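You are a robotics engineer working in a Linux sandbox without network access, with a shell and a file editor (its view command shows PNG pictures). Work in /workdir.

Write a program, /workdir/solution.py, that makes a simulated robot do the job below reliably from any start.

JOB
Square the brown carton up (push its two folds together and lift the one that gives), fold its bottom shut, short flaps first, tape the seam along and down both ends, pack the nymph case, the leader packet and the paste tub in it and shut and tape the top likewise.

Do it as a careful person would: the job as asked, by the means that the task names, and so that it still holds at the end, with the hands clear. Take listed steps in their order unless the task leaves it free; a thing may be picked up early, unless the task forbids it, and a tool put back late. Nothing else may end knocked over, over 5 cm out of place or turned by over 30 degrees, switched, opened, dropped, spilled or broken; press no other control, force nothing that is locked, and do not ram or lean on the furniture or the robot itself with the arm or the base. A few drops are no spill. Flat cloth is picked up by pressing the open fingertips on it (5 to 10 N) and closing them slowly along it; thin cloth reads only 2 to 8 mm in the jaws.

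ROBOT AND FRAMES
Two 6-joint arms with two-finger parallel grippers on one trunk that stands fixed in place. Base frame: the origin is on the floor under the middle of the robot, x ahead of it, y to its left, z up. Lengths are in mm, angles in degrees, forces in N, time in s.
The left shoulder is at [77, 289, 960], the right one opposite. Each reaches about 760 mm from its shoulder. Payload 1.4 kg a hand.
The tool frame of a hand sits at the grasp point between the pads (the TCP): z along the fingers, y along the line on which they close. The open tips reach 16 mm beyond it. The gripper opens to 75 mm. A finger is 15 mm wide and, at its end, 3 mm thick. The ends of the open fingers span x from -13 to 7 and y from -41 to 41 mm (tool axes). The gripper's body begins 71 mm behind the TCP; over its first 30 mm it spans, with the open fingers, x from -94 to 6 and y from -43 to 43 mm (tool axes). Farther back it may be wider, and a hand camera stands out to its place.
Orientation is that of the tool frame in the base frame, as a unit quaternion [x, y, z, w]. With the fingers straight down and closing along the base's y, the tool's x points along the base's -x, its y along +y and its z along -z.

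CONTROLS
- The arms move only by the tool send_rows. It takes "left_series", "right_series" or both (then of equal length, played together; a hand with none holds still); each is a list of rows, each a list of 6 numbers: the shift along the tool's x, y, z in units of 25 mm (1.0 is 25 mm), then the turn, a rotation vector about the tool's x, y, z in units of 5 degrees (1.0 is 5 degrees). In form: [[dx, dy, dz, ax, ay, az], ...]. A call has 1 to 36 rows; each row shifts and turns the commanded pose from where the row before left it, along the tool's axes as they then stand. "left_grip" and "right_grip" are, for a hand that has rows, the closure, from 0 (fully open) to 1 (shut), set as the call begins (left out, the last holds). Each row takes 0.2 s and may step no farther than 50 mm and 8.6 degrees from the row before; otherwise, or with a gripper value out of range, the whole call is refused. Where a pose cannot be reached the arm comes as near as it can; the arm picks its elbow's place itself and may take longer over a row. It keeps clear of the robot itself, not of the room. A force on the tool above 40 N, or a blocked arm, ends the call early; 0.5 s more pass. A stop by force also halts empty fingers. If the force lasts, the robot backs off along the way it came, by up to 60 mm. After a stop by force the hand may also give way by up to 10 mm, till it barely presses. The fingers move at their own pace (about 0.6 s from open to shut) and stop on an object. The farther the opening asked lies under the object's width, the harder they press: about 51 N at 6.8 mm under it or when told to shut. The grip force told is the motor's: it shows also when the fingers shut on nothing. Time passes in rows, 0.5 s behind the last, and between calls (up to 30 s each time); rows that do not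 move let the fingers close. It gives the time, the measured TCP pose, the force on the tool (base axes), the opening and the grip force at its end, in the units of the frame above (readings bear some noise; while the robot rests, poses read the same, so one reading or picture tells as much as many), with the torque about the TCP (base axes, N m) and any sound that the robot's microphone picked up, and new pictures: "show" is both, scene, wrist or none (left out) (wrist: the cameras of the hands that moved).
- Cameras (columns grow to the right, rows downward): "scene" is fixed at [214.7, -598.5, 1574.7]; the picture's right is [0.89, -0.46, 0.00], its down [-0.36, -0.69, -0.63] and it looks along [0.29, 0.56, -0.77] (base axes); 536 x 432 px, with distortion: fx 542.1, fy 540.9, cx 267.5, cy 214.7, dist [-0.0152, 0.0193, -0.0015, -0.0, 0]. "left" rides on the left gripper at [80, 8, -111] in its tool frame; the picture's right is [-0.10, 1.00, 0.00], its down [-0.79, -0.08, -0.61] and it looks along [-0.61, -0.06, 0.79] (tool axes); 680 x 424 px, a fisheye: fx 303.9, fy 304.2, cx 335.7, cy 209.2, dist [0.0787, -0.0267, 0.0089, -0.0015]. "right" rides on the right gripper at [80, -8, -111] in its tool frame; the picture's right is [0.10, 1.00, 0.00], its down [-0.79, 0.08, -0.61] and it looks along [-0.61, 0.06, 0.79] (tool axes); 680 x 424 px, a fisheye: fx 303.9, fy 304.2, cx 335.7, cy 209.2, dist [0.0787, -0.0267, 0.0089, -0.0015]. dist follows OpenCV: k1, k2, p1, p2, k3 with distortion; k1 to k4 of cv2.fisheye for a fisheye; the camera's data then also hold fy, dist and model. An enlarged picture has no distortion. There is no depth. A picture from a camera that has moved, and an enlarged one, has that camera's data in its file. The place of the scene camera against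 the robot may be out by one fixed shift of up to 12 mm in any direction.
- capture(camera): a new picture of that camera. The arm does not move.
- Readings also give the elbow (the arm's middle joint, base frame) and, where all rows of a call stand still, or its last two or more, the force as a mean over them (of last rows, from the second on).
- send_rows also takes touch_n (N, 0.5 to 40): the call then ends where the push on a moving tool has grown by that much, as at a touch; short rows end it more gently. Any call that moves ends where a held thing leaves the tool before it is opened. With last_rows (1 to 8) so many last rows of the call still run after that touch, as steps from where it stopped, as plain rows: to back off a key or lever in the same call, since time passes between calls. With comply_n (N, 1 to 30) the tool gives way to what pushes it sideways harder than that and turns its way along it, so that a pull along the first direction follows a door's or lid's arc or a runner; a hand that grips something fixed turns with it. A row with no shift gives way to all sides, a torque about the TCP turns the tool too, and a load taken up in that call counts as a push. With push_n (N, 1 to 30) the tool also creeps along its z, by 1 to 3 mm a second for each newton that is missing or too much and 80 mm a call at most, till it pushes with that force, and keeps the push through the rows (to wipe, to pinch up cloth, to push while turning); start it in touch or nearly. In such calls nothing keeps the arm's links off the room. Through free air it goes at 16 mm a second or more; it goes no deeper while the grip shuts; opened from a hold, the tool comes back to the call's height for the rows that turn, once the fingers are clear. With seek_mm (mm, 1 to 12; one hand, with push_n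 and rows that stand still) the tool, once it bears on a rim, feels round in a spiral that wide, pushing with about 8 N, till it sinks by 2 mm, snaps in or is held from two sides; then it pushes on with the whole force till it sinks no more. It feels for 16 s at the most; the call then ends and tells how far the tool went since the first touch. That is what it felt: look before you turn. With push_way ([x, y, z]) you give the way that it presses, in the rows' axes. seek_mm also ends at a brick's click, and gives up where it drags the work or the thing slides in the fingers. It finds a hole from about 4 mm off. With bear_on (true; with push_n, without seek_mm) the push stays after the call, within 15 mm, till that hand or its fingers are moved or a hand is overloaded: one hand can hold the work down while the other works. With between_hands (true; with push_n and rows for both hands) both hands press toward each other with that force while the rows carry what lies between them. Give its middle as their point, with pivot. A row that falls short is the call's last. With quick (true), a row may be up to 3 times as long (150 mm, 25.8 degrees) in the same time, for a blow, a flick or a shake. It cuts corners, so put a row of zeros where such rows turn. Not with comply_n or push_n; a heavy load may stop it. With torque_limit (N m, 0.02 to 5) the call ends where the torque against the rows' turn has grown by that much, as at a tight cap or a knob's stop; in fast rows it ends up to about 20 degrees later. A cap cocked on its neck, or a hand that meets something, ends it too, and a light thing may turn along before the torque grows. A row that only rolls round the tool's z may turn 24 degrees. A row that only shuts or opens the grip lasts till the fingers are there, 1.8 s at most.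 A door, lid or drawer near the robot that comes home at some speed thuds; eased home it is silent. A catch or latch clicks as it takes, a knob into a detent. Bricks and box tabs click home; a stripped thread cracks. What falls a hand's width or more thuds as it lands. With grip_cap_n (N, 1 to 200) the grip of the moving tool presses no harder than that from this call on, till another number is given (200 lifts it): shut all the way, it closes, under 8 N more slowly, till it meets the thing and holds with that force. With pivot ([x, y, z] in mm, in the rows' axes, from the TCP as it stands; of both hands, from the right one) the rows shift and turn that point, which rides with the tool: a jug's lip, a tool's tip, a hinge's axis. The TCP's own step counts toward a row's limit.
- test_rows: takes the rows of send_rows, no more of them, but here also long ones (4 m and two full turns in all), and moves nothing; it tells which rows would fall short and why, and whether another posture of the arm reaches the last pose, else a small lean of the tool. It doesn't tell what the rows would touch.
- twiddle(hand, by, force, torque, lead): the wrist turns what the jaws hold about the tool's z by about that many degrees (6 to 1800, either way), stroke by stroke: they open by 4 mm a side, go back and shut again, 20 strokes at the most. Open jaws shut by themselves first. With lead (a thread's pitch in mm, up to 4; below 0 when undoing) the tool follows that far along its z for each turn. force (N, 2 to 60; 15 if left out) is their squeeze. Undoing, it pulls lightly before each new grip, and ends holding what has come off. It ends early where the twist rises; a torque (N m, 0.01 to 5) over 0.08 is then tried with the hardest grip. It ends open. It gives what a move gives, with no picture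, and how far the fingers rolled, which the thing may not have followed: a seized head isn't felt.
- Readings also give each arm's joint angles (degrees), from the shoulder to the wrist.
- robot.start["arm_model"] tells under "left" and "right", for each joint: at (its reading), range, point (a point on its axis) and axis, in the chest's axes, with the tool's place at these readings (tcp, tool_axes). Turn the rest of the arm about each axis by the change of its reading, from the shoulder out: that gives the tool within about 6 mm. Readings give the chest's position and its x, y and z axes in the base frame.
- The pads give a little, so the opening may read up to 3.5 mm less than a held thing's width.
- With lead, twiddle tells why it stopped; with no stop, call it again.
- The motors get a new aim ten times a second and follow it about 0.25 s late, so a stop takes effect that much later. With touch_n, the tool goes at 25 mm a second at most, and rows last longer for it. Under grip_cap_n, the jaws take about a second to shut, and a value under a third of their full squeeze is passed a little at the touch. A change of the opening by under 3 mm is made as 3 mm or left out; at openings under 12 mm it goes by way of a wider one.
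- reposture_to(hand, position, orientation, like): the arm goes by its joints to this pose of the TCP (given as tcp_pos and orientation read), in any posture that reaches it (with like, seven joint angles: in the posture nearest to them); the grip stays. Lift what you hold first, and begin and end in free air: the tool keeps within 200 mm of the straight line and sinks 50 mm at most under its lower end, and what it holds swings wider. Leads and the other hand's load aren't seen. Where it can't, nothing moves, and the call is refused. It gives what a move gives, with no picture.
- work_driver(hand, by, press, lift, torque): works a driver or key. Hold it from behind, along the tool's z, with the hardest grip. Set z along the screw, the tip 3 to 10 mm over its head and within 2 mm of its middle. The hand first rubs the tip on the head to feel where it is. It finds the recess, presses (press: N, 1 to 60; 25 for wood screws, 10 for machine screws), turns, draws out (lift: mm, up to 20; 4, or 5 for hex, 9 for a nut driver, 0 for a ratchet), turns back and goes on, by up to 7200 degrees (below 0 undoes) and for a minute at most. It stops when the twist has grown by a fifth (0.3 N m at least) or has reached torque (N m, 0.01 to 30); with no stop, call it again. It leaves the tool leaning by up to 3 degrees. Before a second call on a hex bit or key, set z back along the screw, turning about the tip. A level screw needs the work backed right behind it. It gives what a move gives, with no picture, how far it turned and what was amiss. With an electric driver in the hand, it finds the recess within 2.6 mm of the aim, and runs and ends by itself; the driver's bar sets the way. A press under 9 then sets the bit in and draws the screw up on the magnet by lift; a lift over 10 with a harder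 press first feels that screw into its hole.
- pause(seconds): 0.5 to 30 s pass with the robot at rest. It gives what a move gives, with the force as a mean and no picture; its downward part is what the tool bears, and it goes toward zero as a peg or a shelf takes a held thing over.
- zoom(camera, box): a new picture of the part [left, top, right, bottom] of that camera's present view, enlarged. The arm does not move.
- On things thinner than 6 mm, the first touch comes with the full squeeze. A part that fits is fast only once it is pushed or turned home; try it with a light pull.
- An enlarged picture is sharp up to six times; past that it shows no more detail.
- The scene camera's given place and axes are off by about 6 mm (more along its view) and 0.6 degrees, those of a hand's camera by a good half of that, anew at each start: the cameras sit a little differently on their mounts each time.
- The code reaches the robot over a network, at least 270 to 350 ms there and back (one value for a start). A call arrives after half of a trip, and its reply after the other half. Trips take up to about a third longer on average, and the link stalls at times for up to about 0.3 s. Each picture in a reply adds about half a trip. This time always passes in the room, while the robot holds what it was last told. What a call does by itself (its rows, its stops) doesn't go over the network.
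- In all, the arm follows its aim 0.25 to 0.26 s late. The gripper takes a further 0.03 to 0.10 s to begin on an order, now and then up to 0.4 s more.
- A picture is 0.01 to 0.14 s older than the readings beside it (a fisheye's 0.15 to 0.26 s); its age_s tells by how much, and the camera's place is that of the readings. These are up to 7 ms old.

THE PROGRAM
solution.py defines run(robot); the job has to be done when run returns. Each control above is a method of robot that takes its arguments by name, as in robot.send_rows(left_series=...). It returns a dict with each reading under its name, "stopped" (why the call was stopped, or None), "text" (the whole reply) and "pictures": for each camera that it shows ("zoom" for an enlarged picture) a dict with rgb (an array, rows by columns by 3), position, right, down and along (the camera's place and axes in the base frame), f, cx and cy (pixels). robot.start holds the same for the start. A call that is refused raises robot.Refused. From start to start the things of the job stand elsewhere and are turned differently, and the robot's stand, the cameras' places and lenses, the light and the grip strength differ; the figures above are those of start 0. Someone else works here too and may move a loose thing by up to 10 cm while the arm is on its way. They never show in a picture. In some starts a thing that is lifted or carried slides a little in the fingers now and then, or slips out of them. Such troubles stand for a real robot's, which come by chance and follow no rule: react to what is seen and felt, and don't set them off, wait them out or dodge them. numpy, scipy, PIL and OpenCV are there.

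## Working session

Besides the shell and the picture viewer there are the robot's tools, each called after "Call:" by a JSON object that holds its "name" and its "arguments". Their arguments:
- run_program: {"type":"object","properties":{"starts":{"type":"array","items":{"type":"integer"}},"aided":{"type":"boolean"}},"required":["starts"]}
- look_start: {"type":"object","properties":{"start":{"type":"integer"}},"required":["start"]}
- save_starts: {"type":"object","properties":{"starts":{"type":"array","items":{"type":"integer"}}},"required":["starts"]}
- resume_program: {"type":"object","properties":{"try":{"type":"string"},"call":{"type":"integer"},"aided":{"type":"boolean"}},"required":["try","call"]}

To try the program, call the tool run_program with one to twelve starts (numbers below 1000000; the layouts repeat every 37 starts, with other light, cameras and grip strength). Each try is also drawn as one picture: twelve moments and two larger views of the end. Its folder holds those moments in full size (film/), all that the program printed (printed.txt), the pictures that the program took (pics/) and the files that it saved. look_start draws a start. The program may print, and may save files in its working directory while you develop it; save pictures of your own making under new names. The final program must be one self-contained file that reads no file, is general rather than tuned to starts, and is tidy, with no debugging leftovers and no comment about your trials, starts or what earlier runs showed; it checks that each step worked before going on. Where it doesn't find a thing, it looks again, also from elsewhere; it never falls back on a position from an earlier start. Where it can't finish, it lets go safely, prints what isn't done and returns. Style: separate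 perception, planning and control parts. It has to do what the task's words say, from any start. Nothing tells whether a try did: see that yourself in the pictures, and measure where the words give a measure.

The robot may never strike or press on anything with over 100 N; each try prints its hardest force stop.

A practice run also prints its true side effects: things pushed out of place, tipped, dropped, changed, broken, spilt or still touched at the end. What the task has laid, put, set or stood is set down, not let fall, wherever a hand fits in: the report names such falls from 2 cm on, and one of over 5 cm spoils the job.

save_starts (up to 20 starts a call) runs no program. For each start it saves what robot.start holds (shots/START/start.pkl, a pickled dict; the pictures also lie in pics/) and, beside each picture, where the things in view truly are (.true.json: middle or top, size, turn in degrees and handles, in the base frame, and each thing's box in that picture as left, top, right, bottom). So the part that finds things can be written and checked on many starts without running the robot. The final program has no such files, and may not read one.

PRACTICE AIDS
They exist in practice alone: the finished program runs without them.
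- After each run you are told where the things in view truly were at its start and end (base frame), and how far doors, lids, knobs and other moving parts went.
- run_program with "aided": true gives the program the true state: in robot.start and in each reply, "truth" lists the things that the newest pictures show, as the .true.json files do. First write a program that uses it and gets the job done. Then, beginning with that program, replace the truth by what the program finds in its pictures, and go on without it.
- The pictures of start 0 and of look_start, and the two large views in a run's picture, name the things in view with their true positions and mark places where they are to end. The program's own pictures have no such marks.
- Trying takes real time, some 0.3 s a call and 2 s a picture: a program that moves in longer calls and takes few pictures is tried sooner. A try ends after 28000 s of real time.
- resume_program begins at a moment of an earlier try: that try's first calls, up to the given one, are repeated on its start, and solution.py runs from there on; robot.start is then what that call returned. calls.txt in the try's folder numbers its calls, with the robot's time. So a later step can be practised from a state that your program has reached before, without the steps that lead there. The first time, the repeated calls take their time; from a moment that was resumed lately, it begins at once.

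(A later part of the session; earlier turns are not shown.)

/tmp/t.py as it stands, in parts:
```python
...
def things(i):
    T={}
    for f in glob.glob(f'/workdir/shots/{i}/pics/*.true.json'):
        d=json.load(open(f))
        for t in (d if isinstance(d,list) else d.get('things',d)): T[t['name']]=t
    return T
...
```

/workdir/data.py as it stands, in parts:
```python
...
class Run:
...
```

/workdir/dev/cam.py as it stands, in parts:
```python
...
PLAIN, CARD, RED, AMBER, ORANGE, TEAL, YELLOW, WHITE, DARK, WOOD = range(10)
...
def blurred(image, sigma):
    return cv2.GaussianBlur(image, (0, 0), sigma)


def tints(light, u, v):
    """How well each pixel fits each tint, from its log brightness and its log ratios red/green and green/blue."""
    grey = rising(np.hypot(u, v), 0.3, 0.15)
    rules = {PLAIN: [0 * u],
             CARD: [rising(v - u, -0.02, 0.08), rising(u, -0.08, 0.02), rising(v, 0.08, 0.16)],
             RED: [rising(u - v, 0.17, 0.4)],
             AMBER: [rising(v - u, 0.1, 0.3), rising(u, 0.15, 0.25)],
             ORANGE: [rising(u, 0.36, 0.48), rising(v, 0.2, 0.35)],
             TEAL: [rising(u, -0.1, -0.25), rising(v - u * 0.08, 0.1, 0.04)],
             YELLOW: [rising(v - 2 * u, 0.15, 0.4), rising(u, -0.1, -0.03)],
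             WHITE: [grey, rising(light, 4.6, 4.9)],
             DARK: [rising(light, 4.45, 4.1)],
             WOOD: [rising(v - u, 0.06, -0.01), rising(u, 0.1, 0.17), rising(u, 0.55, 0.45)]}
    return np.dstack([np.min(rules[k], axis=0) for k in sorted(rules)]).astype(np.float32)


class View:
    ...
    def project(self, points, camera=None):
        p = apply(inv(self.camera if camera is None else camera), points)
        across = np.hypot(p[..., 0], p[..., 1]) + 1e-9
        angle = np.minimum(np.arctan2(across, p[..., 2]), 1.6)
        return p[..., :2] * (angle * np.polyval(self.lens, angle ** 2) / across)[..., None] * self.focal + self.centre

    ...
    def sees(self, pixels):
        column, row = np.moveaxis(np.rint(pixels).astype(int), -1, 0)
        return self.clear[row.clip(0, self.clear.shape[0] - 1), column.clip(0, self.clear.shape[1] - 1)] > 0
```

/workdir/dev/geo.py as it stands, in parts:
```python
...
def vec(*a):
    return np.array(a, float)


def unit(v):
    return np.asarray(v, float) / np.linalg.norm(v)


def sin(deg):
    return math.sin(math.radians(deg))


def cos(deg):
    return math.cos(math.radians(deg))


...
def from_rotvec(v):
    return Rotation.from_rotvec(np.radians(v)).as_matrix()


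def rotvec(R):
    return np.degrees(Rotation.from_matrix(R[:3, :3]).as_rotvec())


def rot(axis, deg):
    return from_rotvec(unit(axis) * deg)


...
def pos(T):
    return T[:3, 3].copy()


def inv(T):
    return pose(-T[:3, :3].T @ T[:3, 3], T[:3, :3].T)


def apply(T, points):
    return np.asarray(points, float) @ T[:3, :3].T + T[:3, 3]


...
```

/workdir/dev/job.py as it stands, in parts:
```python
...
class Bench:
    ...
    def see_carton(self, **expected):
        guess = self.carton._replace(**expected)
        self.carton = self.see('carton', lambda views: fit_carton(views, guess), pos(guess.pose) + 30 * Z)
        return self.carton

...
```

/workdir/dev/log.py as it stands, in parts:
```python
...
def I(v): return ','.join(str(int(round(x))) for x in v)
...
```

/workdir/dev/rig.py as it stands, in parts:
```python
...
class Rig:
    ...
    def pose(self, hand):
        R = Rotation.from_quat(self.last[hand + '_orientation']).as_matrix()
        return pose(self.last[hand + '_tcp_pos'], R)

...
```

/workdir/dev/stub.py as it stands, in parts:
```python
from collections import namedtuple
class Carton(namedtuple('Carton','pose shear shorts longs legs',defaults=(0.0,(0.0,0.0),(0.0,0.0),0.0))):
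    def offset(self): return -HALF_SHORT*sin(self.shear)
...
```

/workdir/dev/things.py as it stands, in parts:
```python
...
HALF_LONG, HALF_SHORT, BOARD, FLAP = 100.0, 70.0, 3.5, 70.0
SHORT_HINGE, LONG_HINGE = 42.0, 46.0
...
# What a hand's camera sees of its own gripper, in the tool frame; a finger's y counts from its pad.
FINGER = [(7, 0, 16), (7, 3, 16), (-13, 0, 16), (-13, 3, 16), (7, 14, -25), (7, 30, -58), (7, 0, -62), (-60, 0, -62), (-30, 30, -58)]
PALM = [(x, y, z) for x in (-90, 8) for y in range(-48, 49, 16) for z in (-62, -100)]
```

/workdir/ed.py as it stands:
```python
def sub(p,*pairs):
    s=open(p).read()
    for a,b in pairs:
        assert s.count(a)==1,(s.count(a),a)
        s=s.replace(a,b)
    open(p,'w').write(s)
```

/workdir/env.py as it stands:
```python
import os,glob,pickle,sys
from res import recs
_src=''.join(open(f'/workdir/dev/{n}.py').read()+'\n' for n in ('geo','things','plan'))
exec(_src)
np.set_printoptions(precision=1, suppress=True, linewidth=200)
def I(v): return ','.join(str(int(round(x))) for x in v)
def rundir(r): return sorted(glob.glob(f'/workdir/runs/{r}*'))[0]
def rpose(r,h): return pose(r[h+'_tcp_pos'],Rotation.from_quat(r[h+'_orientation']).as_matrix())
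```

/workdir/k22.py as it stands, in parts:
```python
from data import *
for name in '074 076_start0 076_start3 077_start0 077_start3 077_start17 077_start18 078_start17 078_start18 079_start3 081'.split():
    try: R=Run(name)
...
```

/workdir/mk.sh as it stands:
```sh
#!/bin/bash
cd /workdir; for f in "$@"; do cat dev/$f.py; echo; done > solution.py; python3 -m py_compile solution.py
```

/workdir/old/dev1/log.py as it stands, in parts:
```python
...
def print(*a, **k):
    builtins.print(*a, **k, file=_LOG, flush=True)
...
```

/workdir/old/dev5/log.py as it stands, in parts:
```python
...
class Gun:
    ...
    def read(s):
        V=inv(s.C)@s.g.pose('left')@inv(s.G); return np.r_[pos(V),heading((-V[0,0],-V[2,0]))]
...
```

View /workdir/view/a.png

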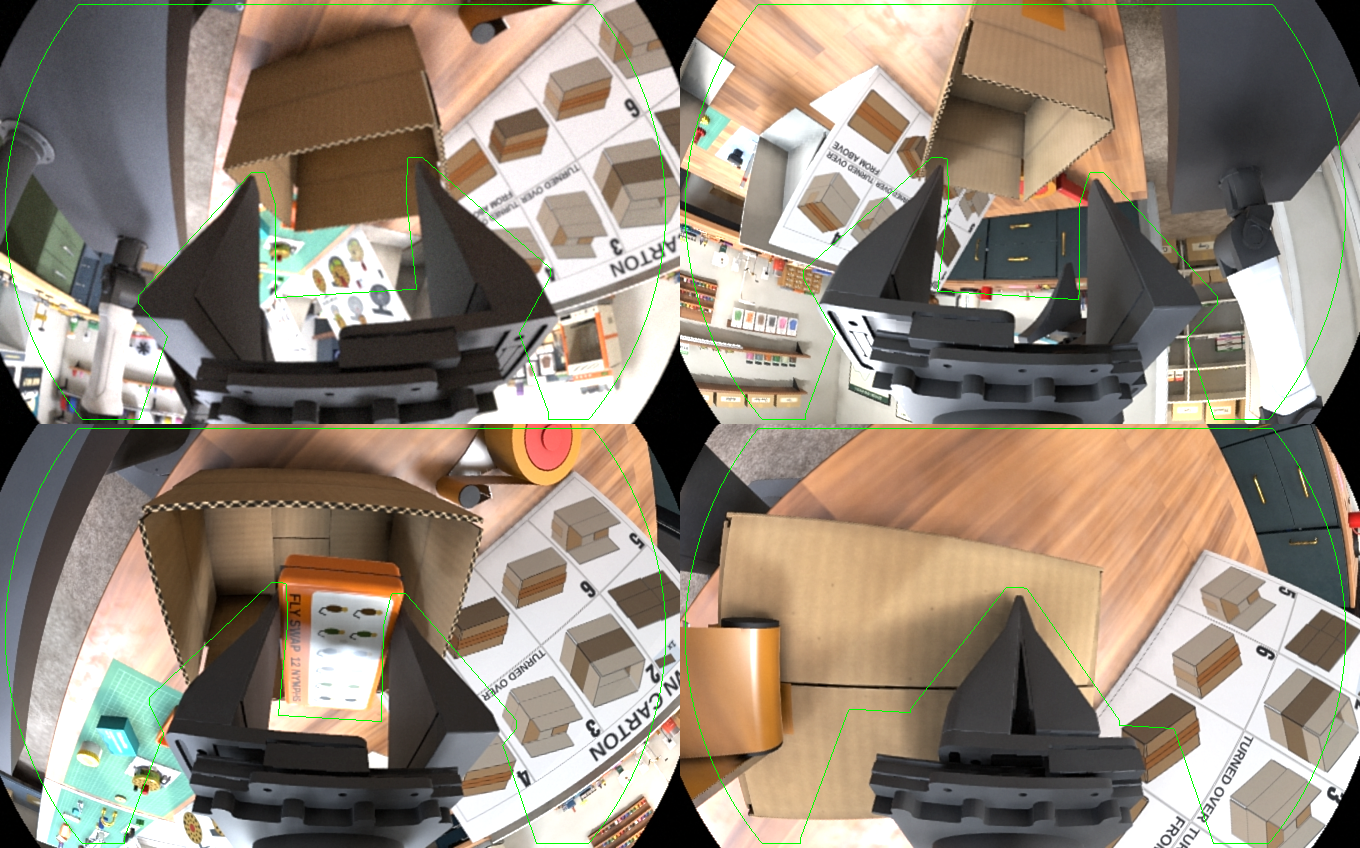

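```bash
cd /workdir; python3 - <<'E'
from ed import sub
s=open('dev/things.py').read(); s=s[:s.index('FINGER =')]+'''FINGER = [(x, y, z) for x, depth, z in ((7, 2, 16), (-13, 2, 16), (7, 23, -56), (7, 23, -75), (-60, 23, -71)) for y in (0, depth)]
PALM = [(x, y, z) for x in (-90, 6) for y in range(-42, 43, 14) for z in (-71, -100)]
'''; open('dev/things.py','w').write(s)
E
cat > dev/fit.py <<'E'
# ---------------------------------------------------------------- perception: fitting shapes to pictures
# A shape is a pair: an array of flat four-cornered faces, and the tint of each.

def first_hits(origin, rays, faces):
    """The face that each ray meets first (-1: none), and how far off."""
    corners = faces - origin
    sides = (rays @ np.cross(corners, np.roll(corners, -1, 1)).reshape(-1, 3).T).reshape(len(rays), -1, 4)
    normals = face_normals(faces)
    depth = (normals * corners[:, 0]).sum(1) / (rays @ normals.T + 1e-12)
    depth[~(((sides >= 0).all(2) | (sides <= 0).all(2)) & (depth > 0))] = 1e6
    nearest = depth.min(1)
    return np.where(nearest < 1e6, depth.argmin(1), -1), nearest


def face_normals(faces):
    normals = np.cross(faces[:, 2] - faces[:, 0], faces[:, 3] - faces[:, 1])
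    return normals / (np.linalg.norm(normals, axis=1, keepdims=True) + 1e-9)


def sampled(image, pixels):
    flat = np.asarray(pixels, np.float32).reshape(len(pixels), -1, 2)
    return cv2.remap(image, flat, None, cv2.INTER_LINEAR, borderMode=cv2.BORDER_REPLICATE).reshape(*pixels.shape[:-1], -1)


class Outline:
    """Points on those edges of a shape that a camera can see, with the tints on both sides."""

    def __init__(self, view, camera, shape, spacing, only=None):
        faces, tint = shape
        self.view, self.spacing = view, spacing
        corners = view.project(faces, camera)
        lengths = np.linalg.norm(np.roll(corners, -1, 1) - corners, axis=2).clip(0, 600)
        if only is not None:
            lengths[np.arange(len(faces)) != only] = 0
        run = np.cumsum(lengths.ravel())
        marks = np.arange(spacing / 2, run[-1], spacing)
        edge = np.searchsorted(run, marks)
        self.face, self.side = np.divmod(edge, 4)
        self.share = 1 - (run[edge] - marks) / lengths.ravel()[edge]
        self.keep(view.sees(view.project(self.points(faces), camera)))
        self.inner = self.outer = self.face
        if len(self):
            self.keep_visible(camera, faces, tint)

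    def __len__(self):
        return len(self.face)

    def keep(self, chosen):
        self.face, self.side, self.share = self.face[chosen], self.side[chosen], self.share[chosen]

    def keep_visible(self, camera, faces, tint):
        pixels, normals = self.image(faces, camera)
        rays = self.view.rays(np.vstack([pixels - 0.8 * normals, pixels + 0.8 * normals]), camera)
        (inner, outer), (near, far) = (a.reshape(2, -1) for a in first_hits(pos(camera), rays, faces))
        depth = np.linalg.norm(self.points(faces) - pos(camera), axis=1)
        ways = face_normals(faces)
        bent = np.abs((ways[inner] * ways[outer]).sum(1)) < cos(35)
        joined = np.abs(far - depth) < 3 + 0.012 * depth
        shows = np.where(joined, (bent | (tint[inner] != tint[outer])) & (inner > outer), far > depth)
        chosen = (inner == self.face) & shows
        self.keep(chosen)
        self.inner, self.outer = tint[inner[chosen]], np.where(outer < 0, PLAIN, tint[outer])[chosen]

    def points(self, faces, further=0.0):
        start, end = faces[self.face, self.side], faces[self.face, (self.side + 1) % 4]
        return start + (self.share + further)[:, None] * (end - start)

    def image(self, faces, camera):
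        """The points in the picture, and the normals that lead out of their faces."""
        points = self.points(faces)
        inward = points + 0.02 * (faces[self.face].mean(1) - points)
        pixels, ahead, within = self.view.project(np.stack([points, self.points(faces, 0.02), inward]), camera)
        normals = (ahead - pixels)[:, ::-1] * (1, -1)
        normals *= np.sign((normals * (pixels - within)).sum(1))[:, None]
        return pixels, normals / (np.linalg.norm(normals, axis=1, keepdims=True) + 1e-12)

    def evidence(self, pixels, normals, reach):
        """How much each place along the normals, up to reach pixels either way, looks like the edge."""
        steps = np.arange(-reach - 3, reach + 4)[:, None, None] * normals[:, None, None]
        places = pixels[:, None, None] + steps + vec(-3, -1, 1, 3)[:, None] * (normals[:, ::-1] * (1, -1))[:, None, None]
        colour = sampled(self.view.colour, places).mean(2)
        step = np.linalg.norm(colour[:, 4:-2] - colour[:, 2:-4], axis=2)
        tint = np.zeros(colour.shape[:2])
        for k in set(self.inner) | set(self.outer):
            sign = (self.inner == k) * 1.0 - (self.outer == k)
            tint += sign[:, None] * sampled(self.view.tints[k], places).mean((2, 3))
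        change = (tint[:, :-6] + tint[:, 1:-5] - tint[:, 5:-1] - tint[:, 6:]) / 2
        return step / (step + 0.15) + 0.5 * change

    def support(self, faces, camera, reach=2):
        """The evidence at each point, less what any place would give."""
        if not len(self):
            return np.zeros(0)
        return self.evidence(*self.image(faces, camera), reach).max(1) - 0.4


def edge_maps(view):
    """Pictures at a third of the size: the edges in each of eight directions, then the tints."""
    if not hasattr(view, 'maps'):
        smooth = blurred(view.colour, 1.2)
        dx, dy = (cv2.Sobel(smooth, -1, *order, scale=0.3) for order in ((1, 0), (0, 1)))
        steps = [np.linalg.norm(dx * cos(a) + dy * sin(a), axis=2) for a in np.arange(8) * 22.5]
        steps = [np.maximum(steps[k] - 0.8 * steps[k - 4], 0) for k in range(8)]
        edges = [blurred(cv2.dilate(s / (s + 0.08), np.ones((5, 5))), 2) for s in steps]
        maps = [(e - 0.8 * blurred(e, 12)) * view.clear for e in edges]
        maps += [0.5 * (blurred(t, 2) - 0.5 * blurred(t, 12)) * view.clear for t in view.tints]
        view.maps = np.pad(np.array(maps, np.float32)[:, ::3, ::3], ((0, 0), (40, 40), (40, 40)))
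    return view.maps


def best_shift(outline, faces, camera, slack):
    """The score and the shift in the picture at which an outline fits best; slack is the shift's spread."""
    pixels, normals = outline.image(faces, camera)
    reach = int(min(slack * 0.75, 16)) + 1
    windows = np.lib.stride_tricks.sliding_window_view(edge_maps(outline.view), (2 * reach + 1,) * 2, (1, 2))

    def total(layer, places):
        column, row = (np.rint(places / 3).astype(int) + 40 - reach).T
        return windows[layer, row.clip(0, windows.shape[1] - 1), column.clip(0, windows.shape[2] - 1)].sum(0)

    scores = total(np.rint(np.arctan2(normals[:, 1], normals[:, 0]) * 8 / np.pi).astype(int) % 8, pixels)
    for tint, sign in ((outline.inner, -1), (outline.outer, 1)):
        m = (outline.inner != outline.outer) & (tint != PLAIN)
        scores += total(8 + tint[m], (pixels + 4 * sign * normals)[m]) - total(8 + tint[m], (pixels - 4 * sign * normals)[m])
    shifts = 3.0 * np.stack(np.meshgrid(*[np.arange(-reach, reach + 1)] * 2), -1)
    scores = scores * outline.spacing - 12 * (shifts ** 2).sum(2) / slack ** 2
    return scores.max(), shifts.reshape(-1, 2)[scores.argmax()]


class Fit:
    """Fits a shape's parameters to pictures, together with the errors of the hands that carry the cameras.

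    The first three parameters are x, y and yaw. A hand's error is a turn about its tool point and a shift.
    """

    def __init__(self, views, shape, guess, spread, turn=3.0):
        self.views, self.shape = views, shape
        self.guess, self.spread = vec(*guess), vec(*spread)
        self.slack = vec(turn, turn, turn, 4, 4, 4)
        self.params, self.errors = self.guess.copy(), np.zeros((len(views), 6))
        self.score = self.share = -1.0

    def camera(self, k, error=None):
        view, error = self.views[k], self.errors[k] if error is None else error
        about = pose(pos(view.tcp))
        return about @ pose(error[3:], from_rotvec(error[:3])) @ inv(about) @ view.camera

    def outlines(self, spacing, only=None):
        shape = self.shape(self.params)
        return [Outline(view, self.camera(k), shape, spacing, only) for k, view in enumerate(self.views)]

    def search(self, reach, step, yaws, spacing=9):
        """Tries places and turns round the guess."""
        offsets = np.arange(-(reach // step), reach // step + 1) * step
        moves = [vec(x, y, 0) for x in offsets for y in offsets if np.hypot(x, y) < reach + step / 2]
        cameras, best = [self.camera(k) for k in range(len(self.views))], (-np.inf,)
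        for yaw in yaws:
            self.params = self.guess + yaw * (np.arange(len(self.guess)) == 2)
            faces, outlines = self.shape(self.params)[0], self.outlines(spacing)
            for move in moves:
                found = [best_shift(o, faces + move, c, 5.5 * self.slack[0] + step / 4) if len(o) else (0, np.zeros(2))
                         for o, c in zip(outlines, cameras)]
                score = sum(f[0] for f in found) - 6 * ((vec(*move[:2], yaw) / self.spread[:3]) ** 2).sum()
                if score > best[0]:
                    best = score, self.params + np.r_[move[:2], np.zeros(len(self.guess) - 2)], found, outlines
        _, self.params, found, outlines = best
        faces = self.shape(self.params)[0]
        aims = []
        for outline, camera, (_, shift) in zip(outlines, cameras, found):
            pixels, normals = outline.image(faces, camera)
            aims.append((pixels + shift, normals, np.full(len(outline), 0.5)))
        self.solve(outlines, aims, 3)
        return self

    def solve(self, outlines, aims, rounds=1):
        """Moves the outlines' points toward their aims: (pixels, normals, weights) for each picture."""
        n = len(self.params)
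        spread = np.r_[self.spread, np.tile(self.slack, len(self.views))]
        for _ in range(rounds):
            moved = [self.shape(self.params + 0.1 * d)[0] for d in np.vstack([np.zeros(n), np.eye(n)])]
            H, g = np.diag(spread ** -2.0), np.r_[self.guess - self.params, -self.errors.ravel()] / spread ** 2
            for k, (outline, (pixels, normals, weights)) in enumerate(zip(outlines, aims)):
                points = np.array([outline.points(faces) for faces in moved])
                images = np.vstack([outline.view.project(points, self.camera(k)),
                                    [outline.view.project(points[0], self.camera(k, self.errors[k] + 0.1 * d)) for d in np.eye(6)]])
                misses = ((pixels - images) * normals).sum(2)
                J, used = (misses[0] - misses[1:]) / 0.1, np.r_[:n, n + 6 * k:n + 6 * k + 6]
                H[np.ix_(used, used)] += J * weights @ J.T
                g[used] += J * weights @ misses[0]
            change = np.linalg.solve(H, g)
            self.params, self.errors = self.params + change[:n], self.errors + change[n:].reshape(-1, 6)

    def refine(self, reaches=(9, 6, 4, 3), spacing=6):
        """Draws the outlines to the edges that lie near them."""
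        for reach in reaches:
            faces, outlines, aims = self.shape(self.params)[0], self.outlines(spacing), []
            offsets = np.arange(-reach, reach + 1)
            for k, outline in enumerate(outlines):
                pixels, normals = outline.image(faces, self.camera(k))
                if not len(outline):
                    aims.append((pixels, normals, np.zeros(0)))
                    continue
                odds = np.exp(7 * (outline.evidence(pixels, normals, reach) - 0.45) - 1.5 * (offsets / reach) ** 2)
                mean = odds @ offsets / odds.sum(1)
                scatter = odds @ offsets ** 2 / odds.sum(1) - mean ** 2
                weights = odds.sum(1) / (odds.sum(1) + 1.5 * reach) / (3 + scatter) / (1 + (2 * mean / reach) ** 2)
                aims.append((pixels + mean[:, None] * normals, normals, weights * spacing / 12))
            self.solve(outlines, aims, 2)
        support = self.support(spacing)
        self.score, self.share = support.sum() * spacing, (support > 0).sum() / (len(support) + 5)
        return self

    def support(self, spacing, only=None):
        faces = self.shape(self.params)[0]
        return np.concatenate([o.support(faces, self.camera(k)) for k, o in enumerate(self.outlines(spacing, only))])

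    def scan(self, index, values, face):
        """Sets one parameter to the value at which this face's edges fit best."""
        scores = []
        for value in values:
            self.params[index] = value
            scores.append(self.support(5, face).sum() - min(abs(value - self.guess[index]) / 15, 2))
        self.params[index] = self.guess[index] = values[np.argmax(scores)]

    def filled(self):
        """How well the faces' tints fit the pictures, from 0 to 1."""
        faces, tint = self.shape(self.params)
        fits = [np.zeros(3)]
        for k, view in enumerate(self.views):
            corners = view.project(faces, self.camera(k)).reshape(-1, 2)
            pixels = np.stack(np.meshgrid(*np.linspace(corners.min(0), corners.max(0), 24).T), -1).reshape(-1, 2)
            hit, _ = first_hits(pos(self.camera(k)), view.rays(pixels, self.camera(k)), faces)
            chosen = (hit >= 0) & (tint[hit] != PLAIN) & view.sees(pixels)
            column, row = np.rint(pixels[chosen]).astype(int).T
            fits.append(view.tints[tint[hit[chosen]], row, column])
        return np.concatenate(fits).mean()
E
sed -i 's/return np.dstack(\[np.min(rules\[k\], axis=0) for k in sorted(rules)\]).astype(np.float32)/return np.array([np.min(rules[k], axis=0) for k in sorted(rules)], np.float32)/' dev/cam.py
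cat > dev/eyes.py <<'E'
# ---------------------------------------------------------------- perception: the things of the job

class Carton(collections.namedtuple('Carton', 'pose shear shorts longs legs', defaults=(0.0, (0.0, 0.0), (0.0, 0.0), 0.0))):
    """The squared carton. Its flaps' angles are listed +x, -x and +y, -y; legs is that of the other end's."""

    def offset(self):
        """How far the shear shifts the middle of the -y wall along x."""
        return -HALF_SHORT * sin(self.shear)

    def params(self):
        return vec(*self.pose[:2, 3], 0, self.shear, *self.shorts, *self.longs)

    def changed(self, params):
        P = pose((*params[:2], self.pose[2, 3]), rot(Z, params[2]) @ self.pose[:3, :3])
        return Carton(P, params[3], tuple(params[4:6]), tuple(params[6:8]), self.legs)

    def shape(self):
        """The outer faces of the four flaps, the four walls and the other end's flaps."""
        across = vec(sin(self.shear), cos(self.shear), 0)
        sides = [(s * HALF_LONG * X, s * np.cross(across, Z), HALF_SHORT * across, SHORT_HINGE) for s in (1, -1)]
        sides += [(s * HALF_SHORT * across, s * Y, HALF_LONG * X, LONG_HINGE) for s in (1, -1)]
        flaps, walls, legs = [], [], []
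        for (middle, out, half, hinge), angle in zip(sides, self.shorts + self.longs):
            roots = []
            for end, a, faces in ((Z, angle, flaps), (-Z, self.legs, legs)):
                root = middle + end * hinge + BOARD * (out * cos(a) + end * sin(a))
                edge = root + FLAP * (end * cos(a) - out * sin(a))
                faces.append([root - half, root + half, edge + half, edge - half])
                roots.append(middle + BOARD * out + end * (root @ end))
            wide = half + BOARD * unit(half)
            walls.append([roots[1] - wide, roots[1] + wide, roots[0] + wide, roots[0] - wide])
        return apply(self.pose, flaps + walls + legs), np.full(12, CARD)


def carton_fit(views, guess, spread, turn=3.0):
    return Fit(views, lambda params: guess.changed(params).shape(), guess.params(), spread, turn)
E
cat >> data.py <<'E'
import collections,time
for _n in ('fit','eyes'): exec(compile(open(f'/workdir/dev/{_n}.py').read(),_n+'.py','exec'))
def draw(fit,k,scale=1):
    v=fit.views[k]; im=np.clip(v.rgb[:,:,::-1]*1.15,0,255).astype(np.uint8); im=cv2.resize(im,None,fx=scale,fy=scale)
    o=fit.outlines(4)[k]; faces=fit.shape(fit.params)[0]
    if len(o):
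        p,n=o.image(faces,fit.camera(k)); s=o.support(faces,fit.camera(k))
        for q,a in zip(p,s): cv2.circle(im,tuple(np.rint((q+.5)*scale-.5).astype(int)),1,(0,255,0) if a>0 else (255,0,255),-1)
    return im
def sheet(ims,cols,name='view/a.png',scale=1):
    ims=[cv2.resize(i,None,fx=scale,fy=scale,interpolation=cv2.INTER_AREA) for i in ims]; ims+=[0*ims[0]]*(-len(ims)%cols)
    cv2.imwrite(name,np.vstack([np.hstack(ims[k:k+cols]) for k in range(0,len(ims),cols)]))
E
python3 - <<'E'
from data import *
R=Run('079_start3'); ims=[]
cs=[c for c in R.calls if c[0]=='fit_carton' and not c[2][1]]
for c in [cs[k] for k in (0,1,3,6,10,11)]:
    g=Carton(*c[2][0]); T=Carton(*c[3]); views=[R.view(i) for i in c[1]]
    t=time.time(); f=carton_fit(views,g,(40,40,15,10,5,5,5,5)).search(50,25,range(-20,21,5)); t1=time.time(); f.refine(); r=g.changed(f.params)
    print(c[-1],'%.1f %.1f'%(t1-t,time.time()-t1),'err',pos(r.pose)-pos(T.pose),rotvec(r.pose@inv(T.pose)),round(r.shear-T.shear),f.params[4:],I(T.shorts+T.longs),'%.0f %.2f %.2f'%(f.score,f.share,f.filled()),f.errors.ravel())
    ims+=[draw(f,k)[:300,120:560] for k in range(2)]
sheet(ims,4,scale=.85)
E
```

```text
1 0.7 0.1 err [ 2.5 -1.7 -1.8] [0.  0.  3.1] 1 [4.8 5.5 0.4 0.5] 0,0,1,0 794 0.97 0.79 [-0.2  5.   1.1  1.2 -3.6 -3.6  4.6 -2.2  2.3 -1.1  3.7  2. ]
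2 0.7 0.1 err [ 8.6 -2.9  0. ] [0.  0.  2.5] 1 [-0.7 -2.2  2.1  0.8] 0,0,1,1 988 0.95 0.74 [ 0.6  3.5  1.2  0.9 -0.6 -5.1  4.5 -2.8  1.1 -0.9  0.5  4.4]
4 0.6 0.1 err [ 6.2 -4.1  0. ] [0.  0.  3.4] 2 [40.  35.6 -0.8 -3.1] 40,33,-2,-2 920 0.95 0.77 [-1.2  4.1  0.8  0.9 -0.3 -7.5  4.7 -2.1  1.9 -1.1  0.2  5.2]
4 0.6 0.1 err [ 5.5 -8.   0. ] [0.  0.  3.8] 2 [96.6 86.8 -2.   1.2] 96,86,-2,0 1029 0.91 0.81 [-0.9  4.1  0.5  1.1 -2.4 -6.3  4.1 -2.5  2.5 -1.1  2.4  5.6]
4 0.6 0.1 err [11.1 -2.8  0. ] [ 0.   0.  -0.2] 1 [95.1 88.3 82.5 86.9] 96,89,86,80 814 0.76 0.81 [-1.5  2.6 -0.3  4.4 -6.5  1.3 -0.5 -3.4 -0.7 -4.6  6.7  2.1]
4 0.6 0.1 err [ 5.5 -3.1  0. ] [0.  0.  3.8] 1 [95.8 91.8 88.3 86.6] 96,90,90,90 630 0.77 0.72 [ 0.5  5.   2.   1.6 -3.4  0.6  4.3 -3.1  2.5 -1.6  3.5  4.7]
```

View /workdir/view/a.png

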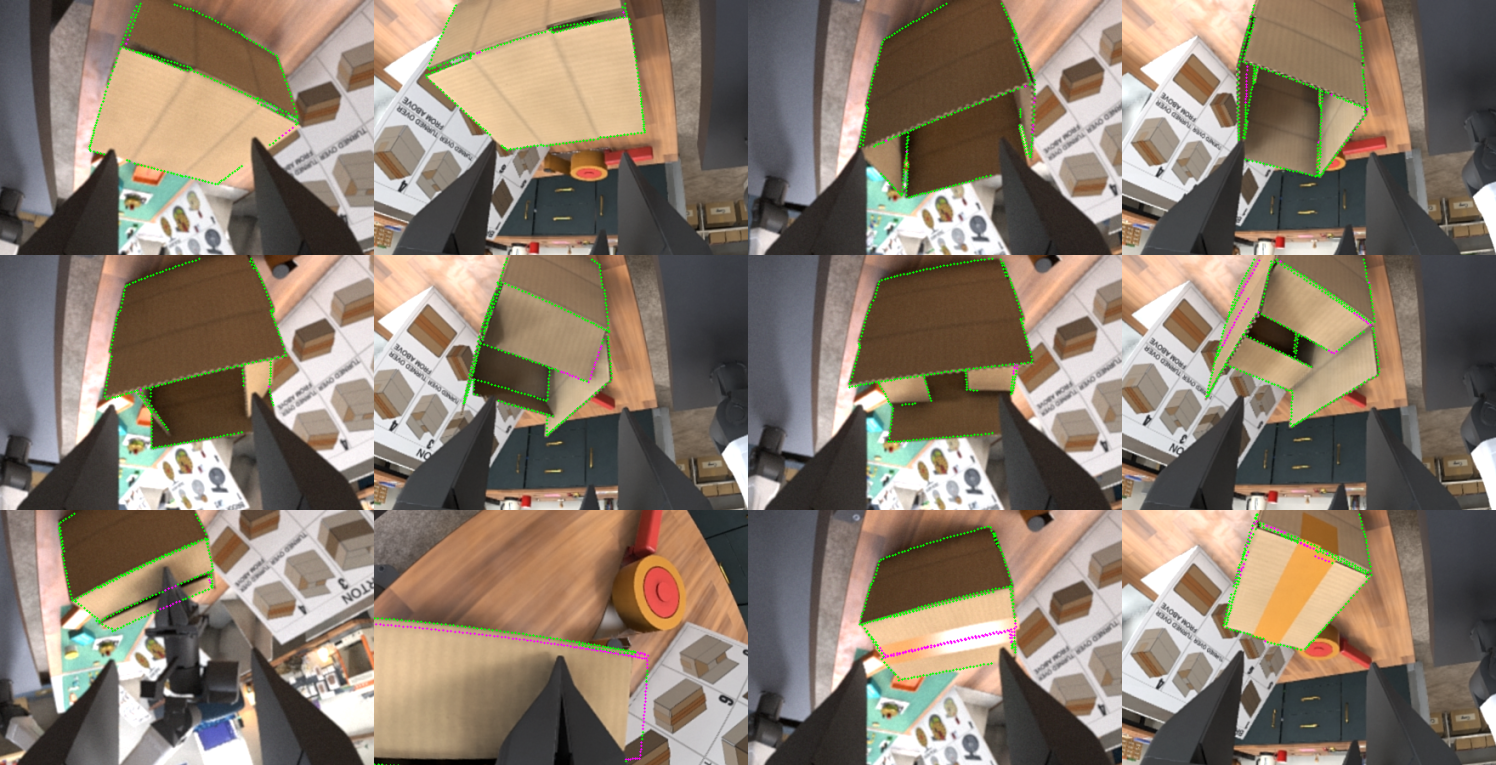

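```bash
cd /workdir; ls; ls dev; wc -l dev/*.py; cat dev/b.sh 2>/dev/null || cat b.sh
```

```text
__pycache__
a.py
an1.py
an2.py
an3.py
b.sh
clear.py
data.py
dev
dry.py
e1.py
ed.py
env.py
hs.py
k1.py
k10.py
k11.py
k12.py
k13.py
k14.py
k15.py
k16.py
k17.py
k18.py
k19.py
k2.py
k20.py
k21.py
k22.py
k23.py
k3.py
k4.py
k5.py
k6.py
k7.py
k8.py
k9.py
kin_test.py
kin_test2.py
layouts.py
lg.sh
mk.sh
montage.py
old
ortho.py
pics
pr.sh
res.py
runs
shots
sl.sh
solution.py
start0
tab.py
tab2.py
tol.py
tol2.py
view
base.py
cam.py
exp.py
eyes.py
fit.py
geo.py
job.py
log.py
main.py
mot.py
plan.py
resume.py
rig.py
sq.py
stub.py
things.py
x.py
    69 dev/base.py
    74 dev/cam.py
    15 dev/exp.py
    36 dev/eyes.py
   236 dev/fit.py
   167 dev/geo.py
   738 dev/job.py
    86 dev/log.py
    20 dev/main.py
    55 dev/mot.py
   364 dev/plan.py
     2 dev/resume.py
   158 dev/rig.py
    29 dev/sq.py
    18 dev/stub.py
    31 dev/things.py
    15 dev/x.py
  2113 total
#!/bin/bash
cd /workdir; python3 res.py "$@" && ./mk.sh geo things log ${EYES:-stub} plan rig job $EXP resume main
```

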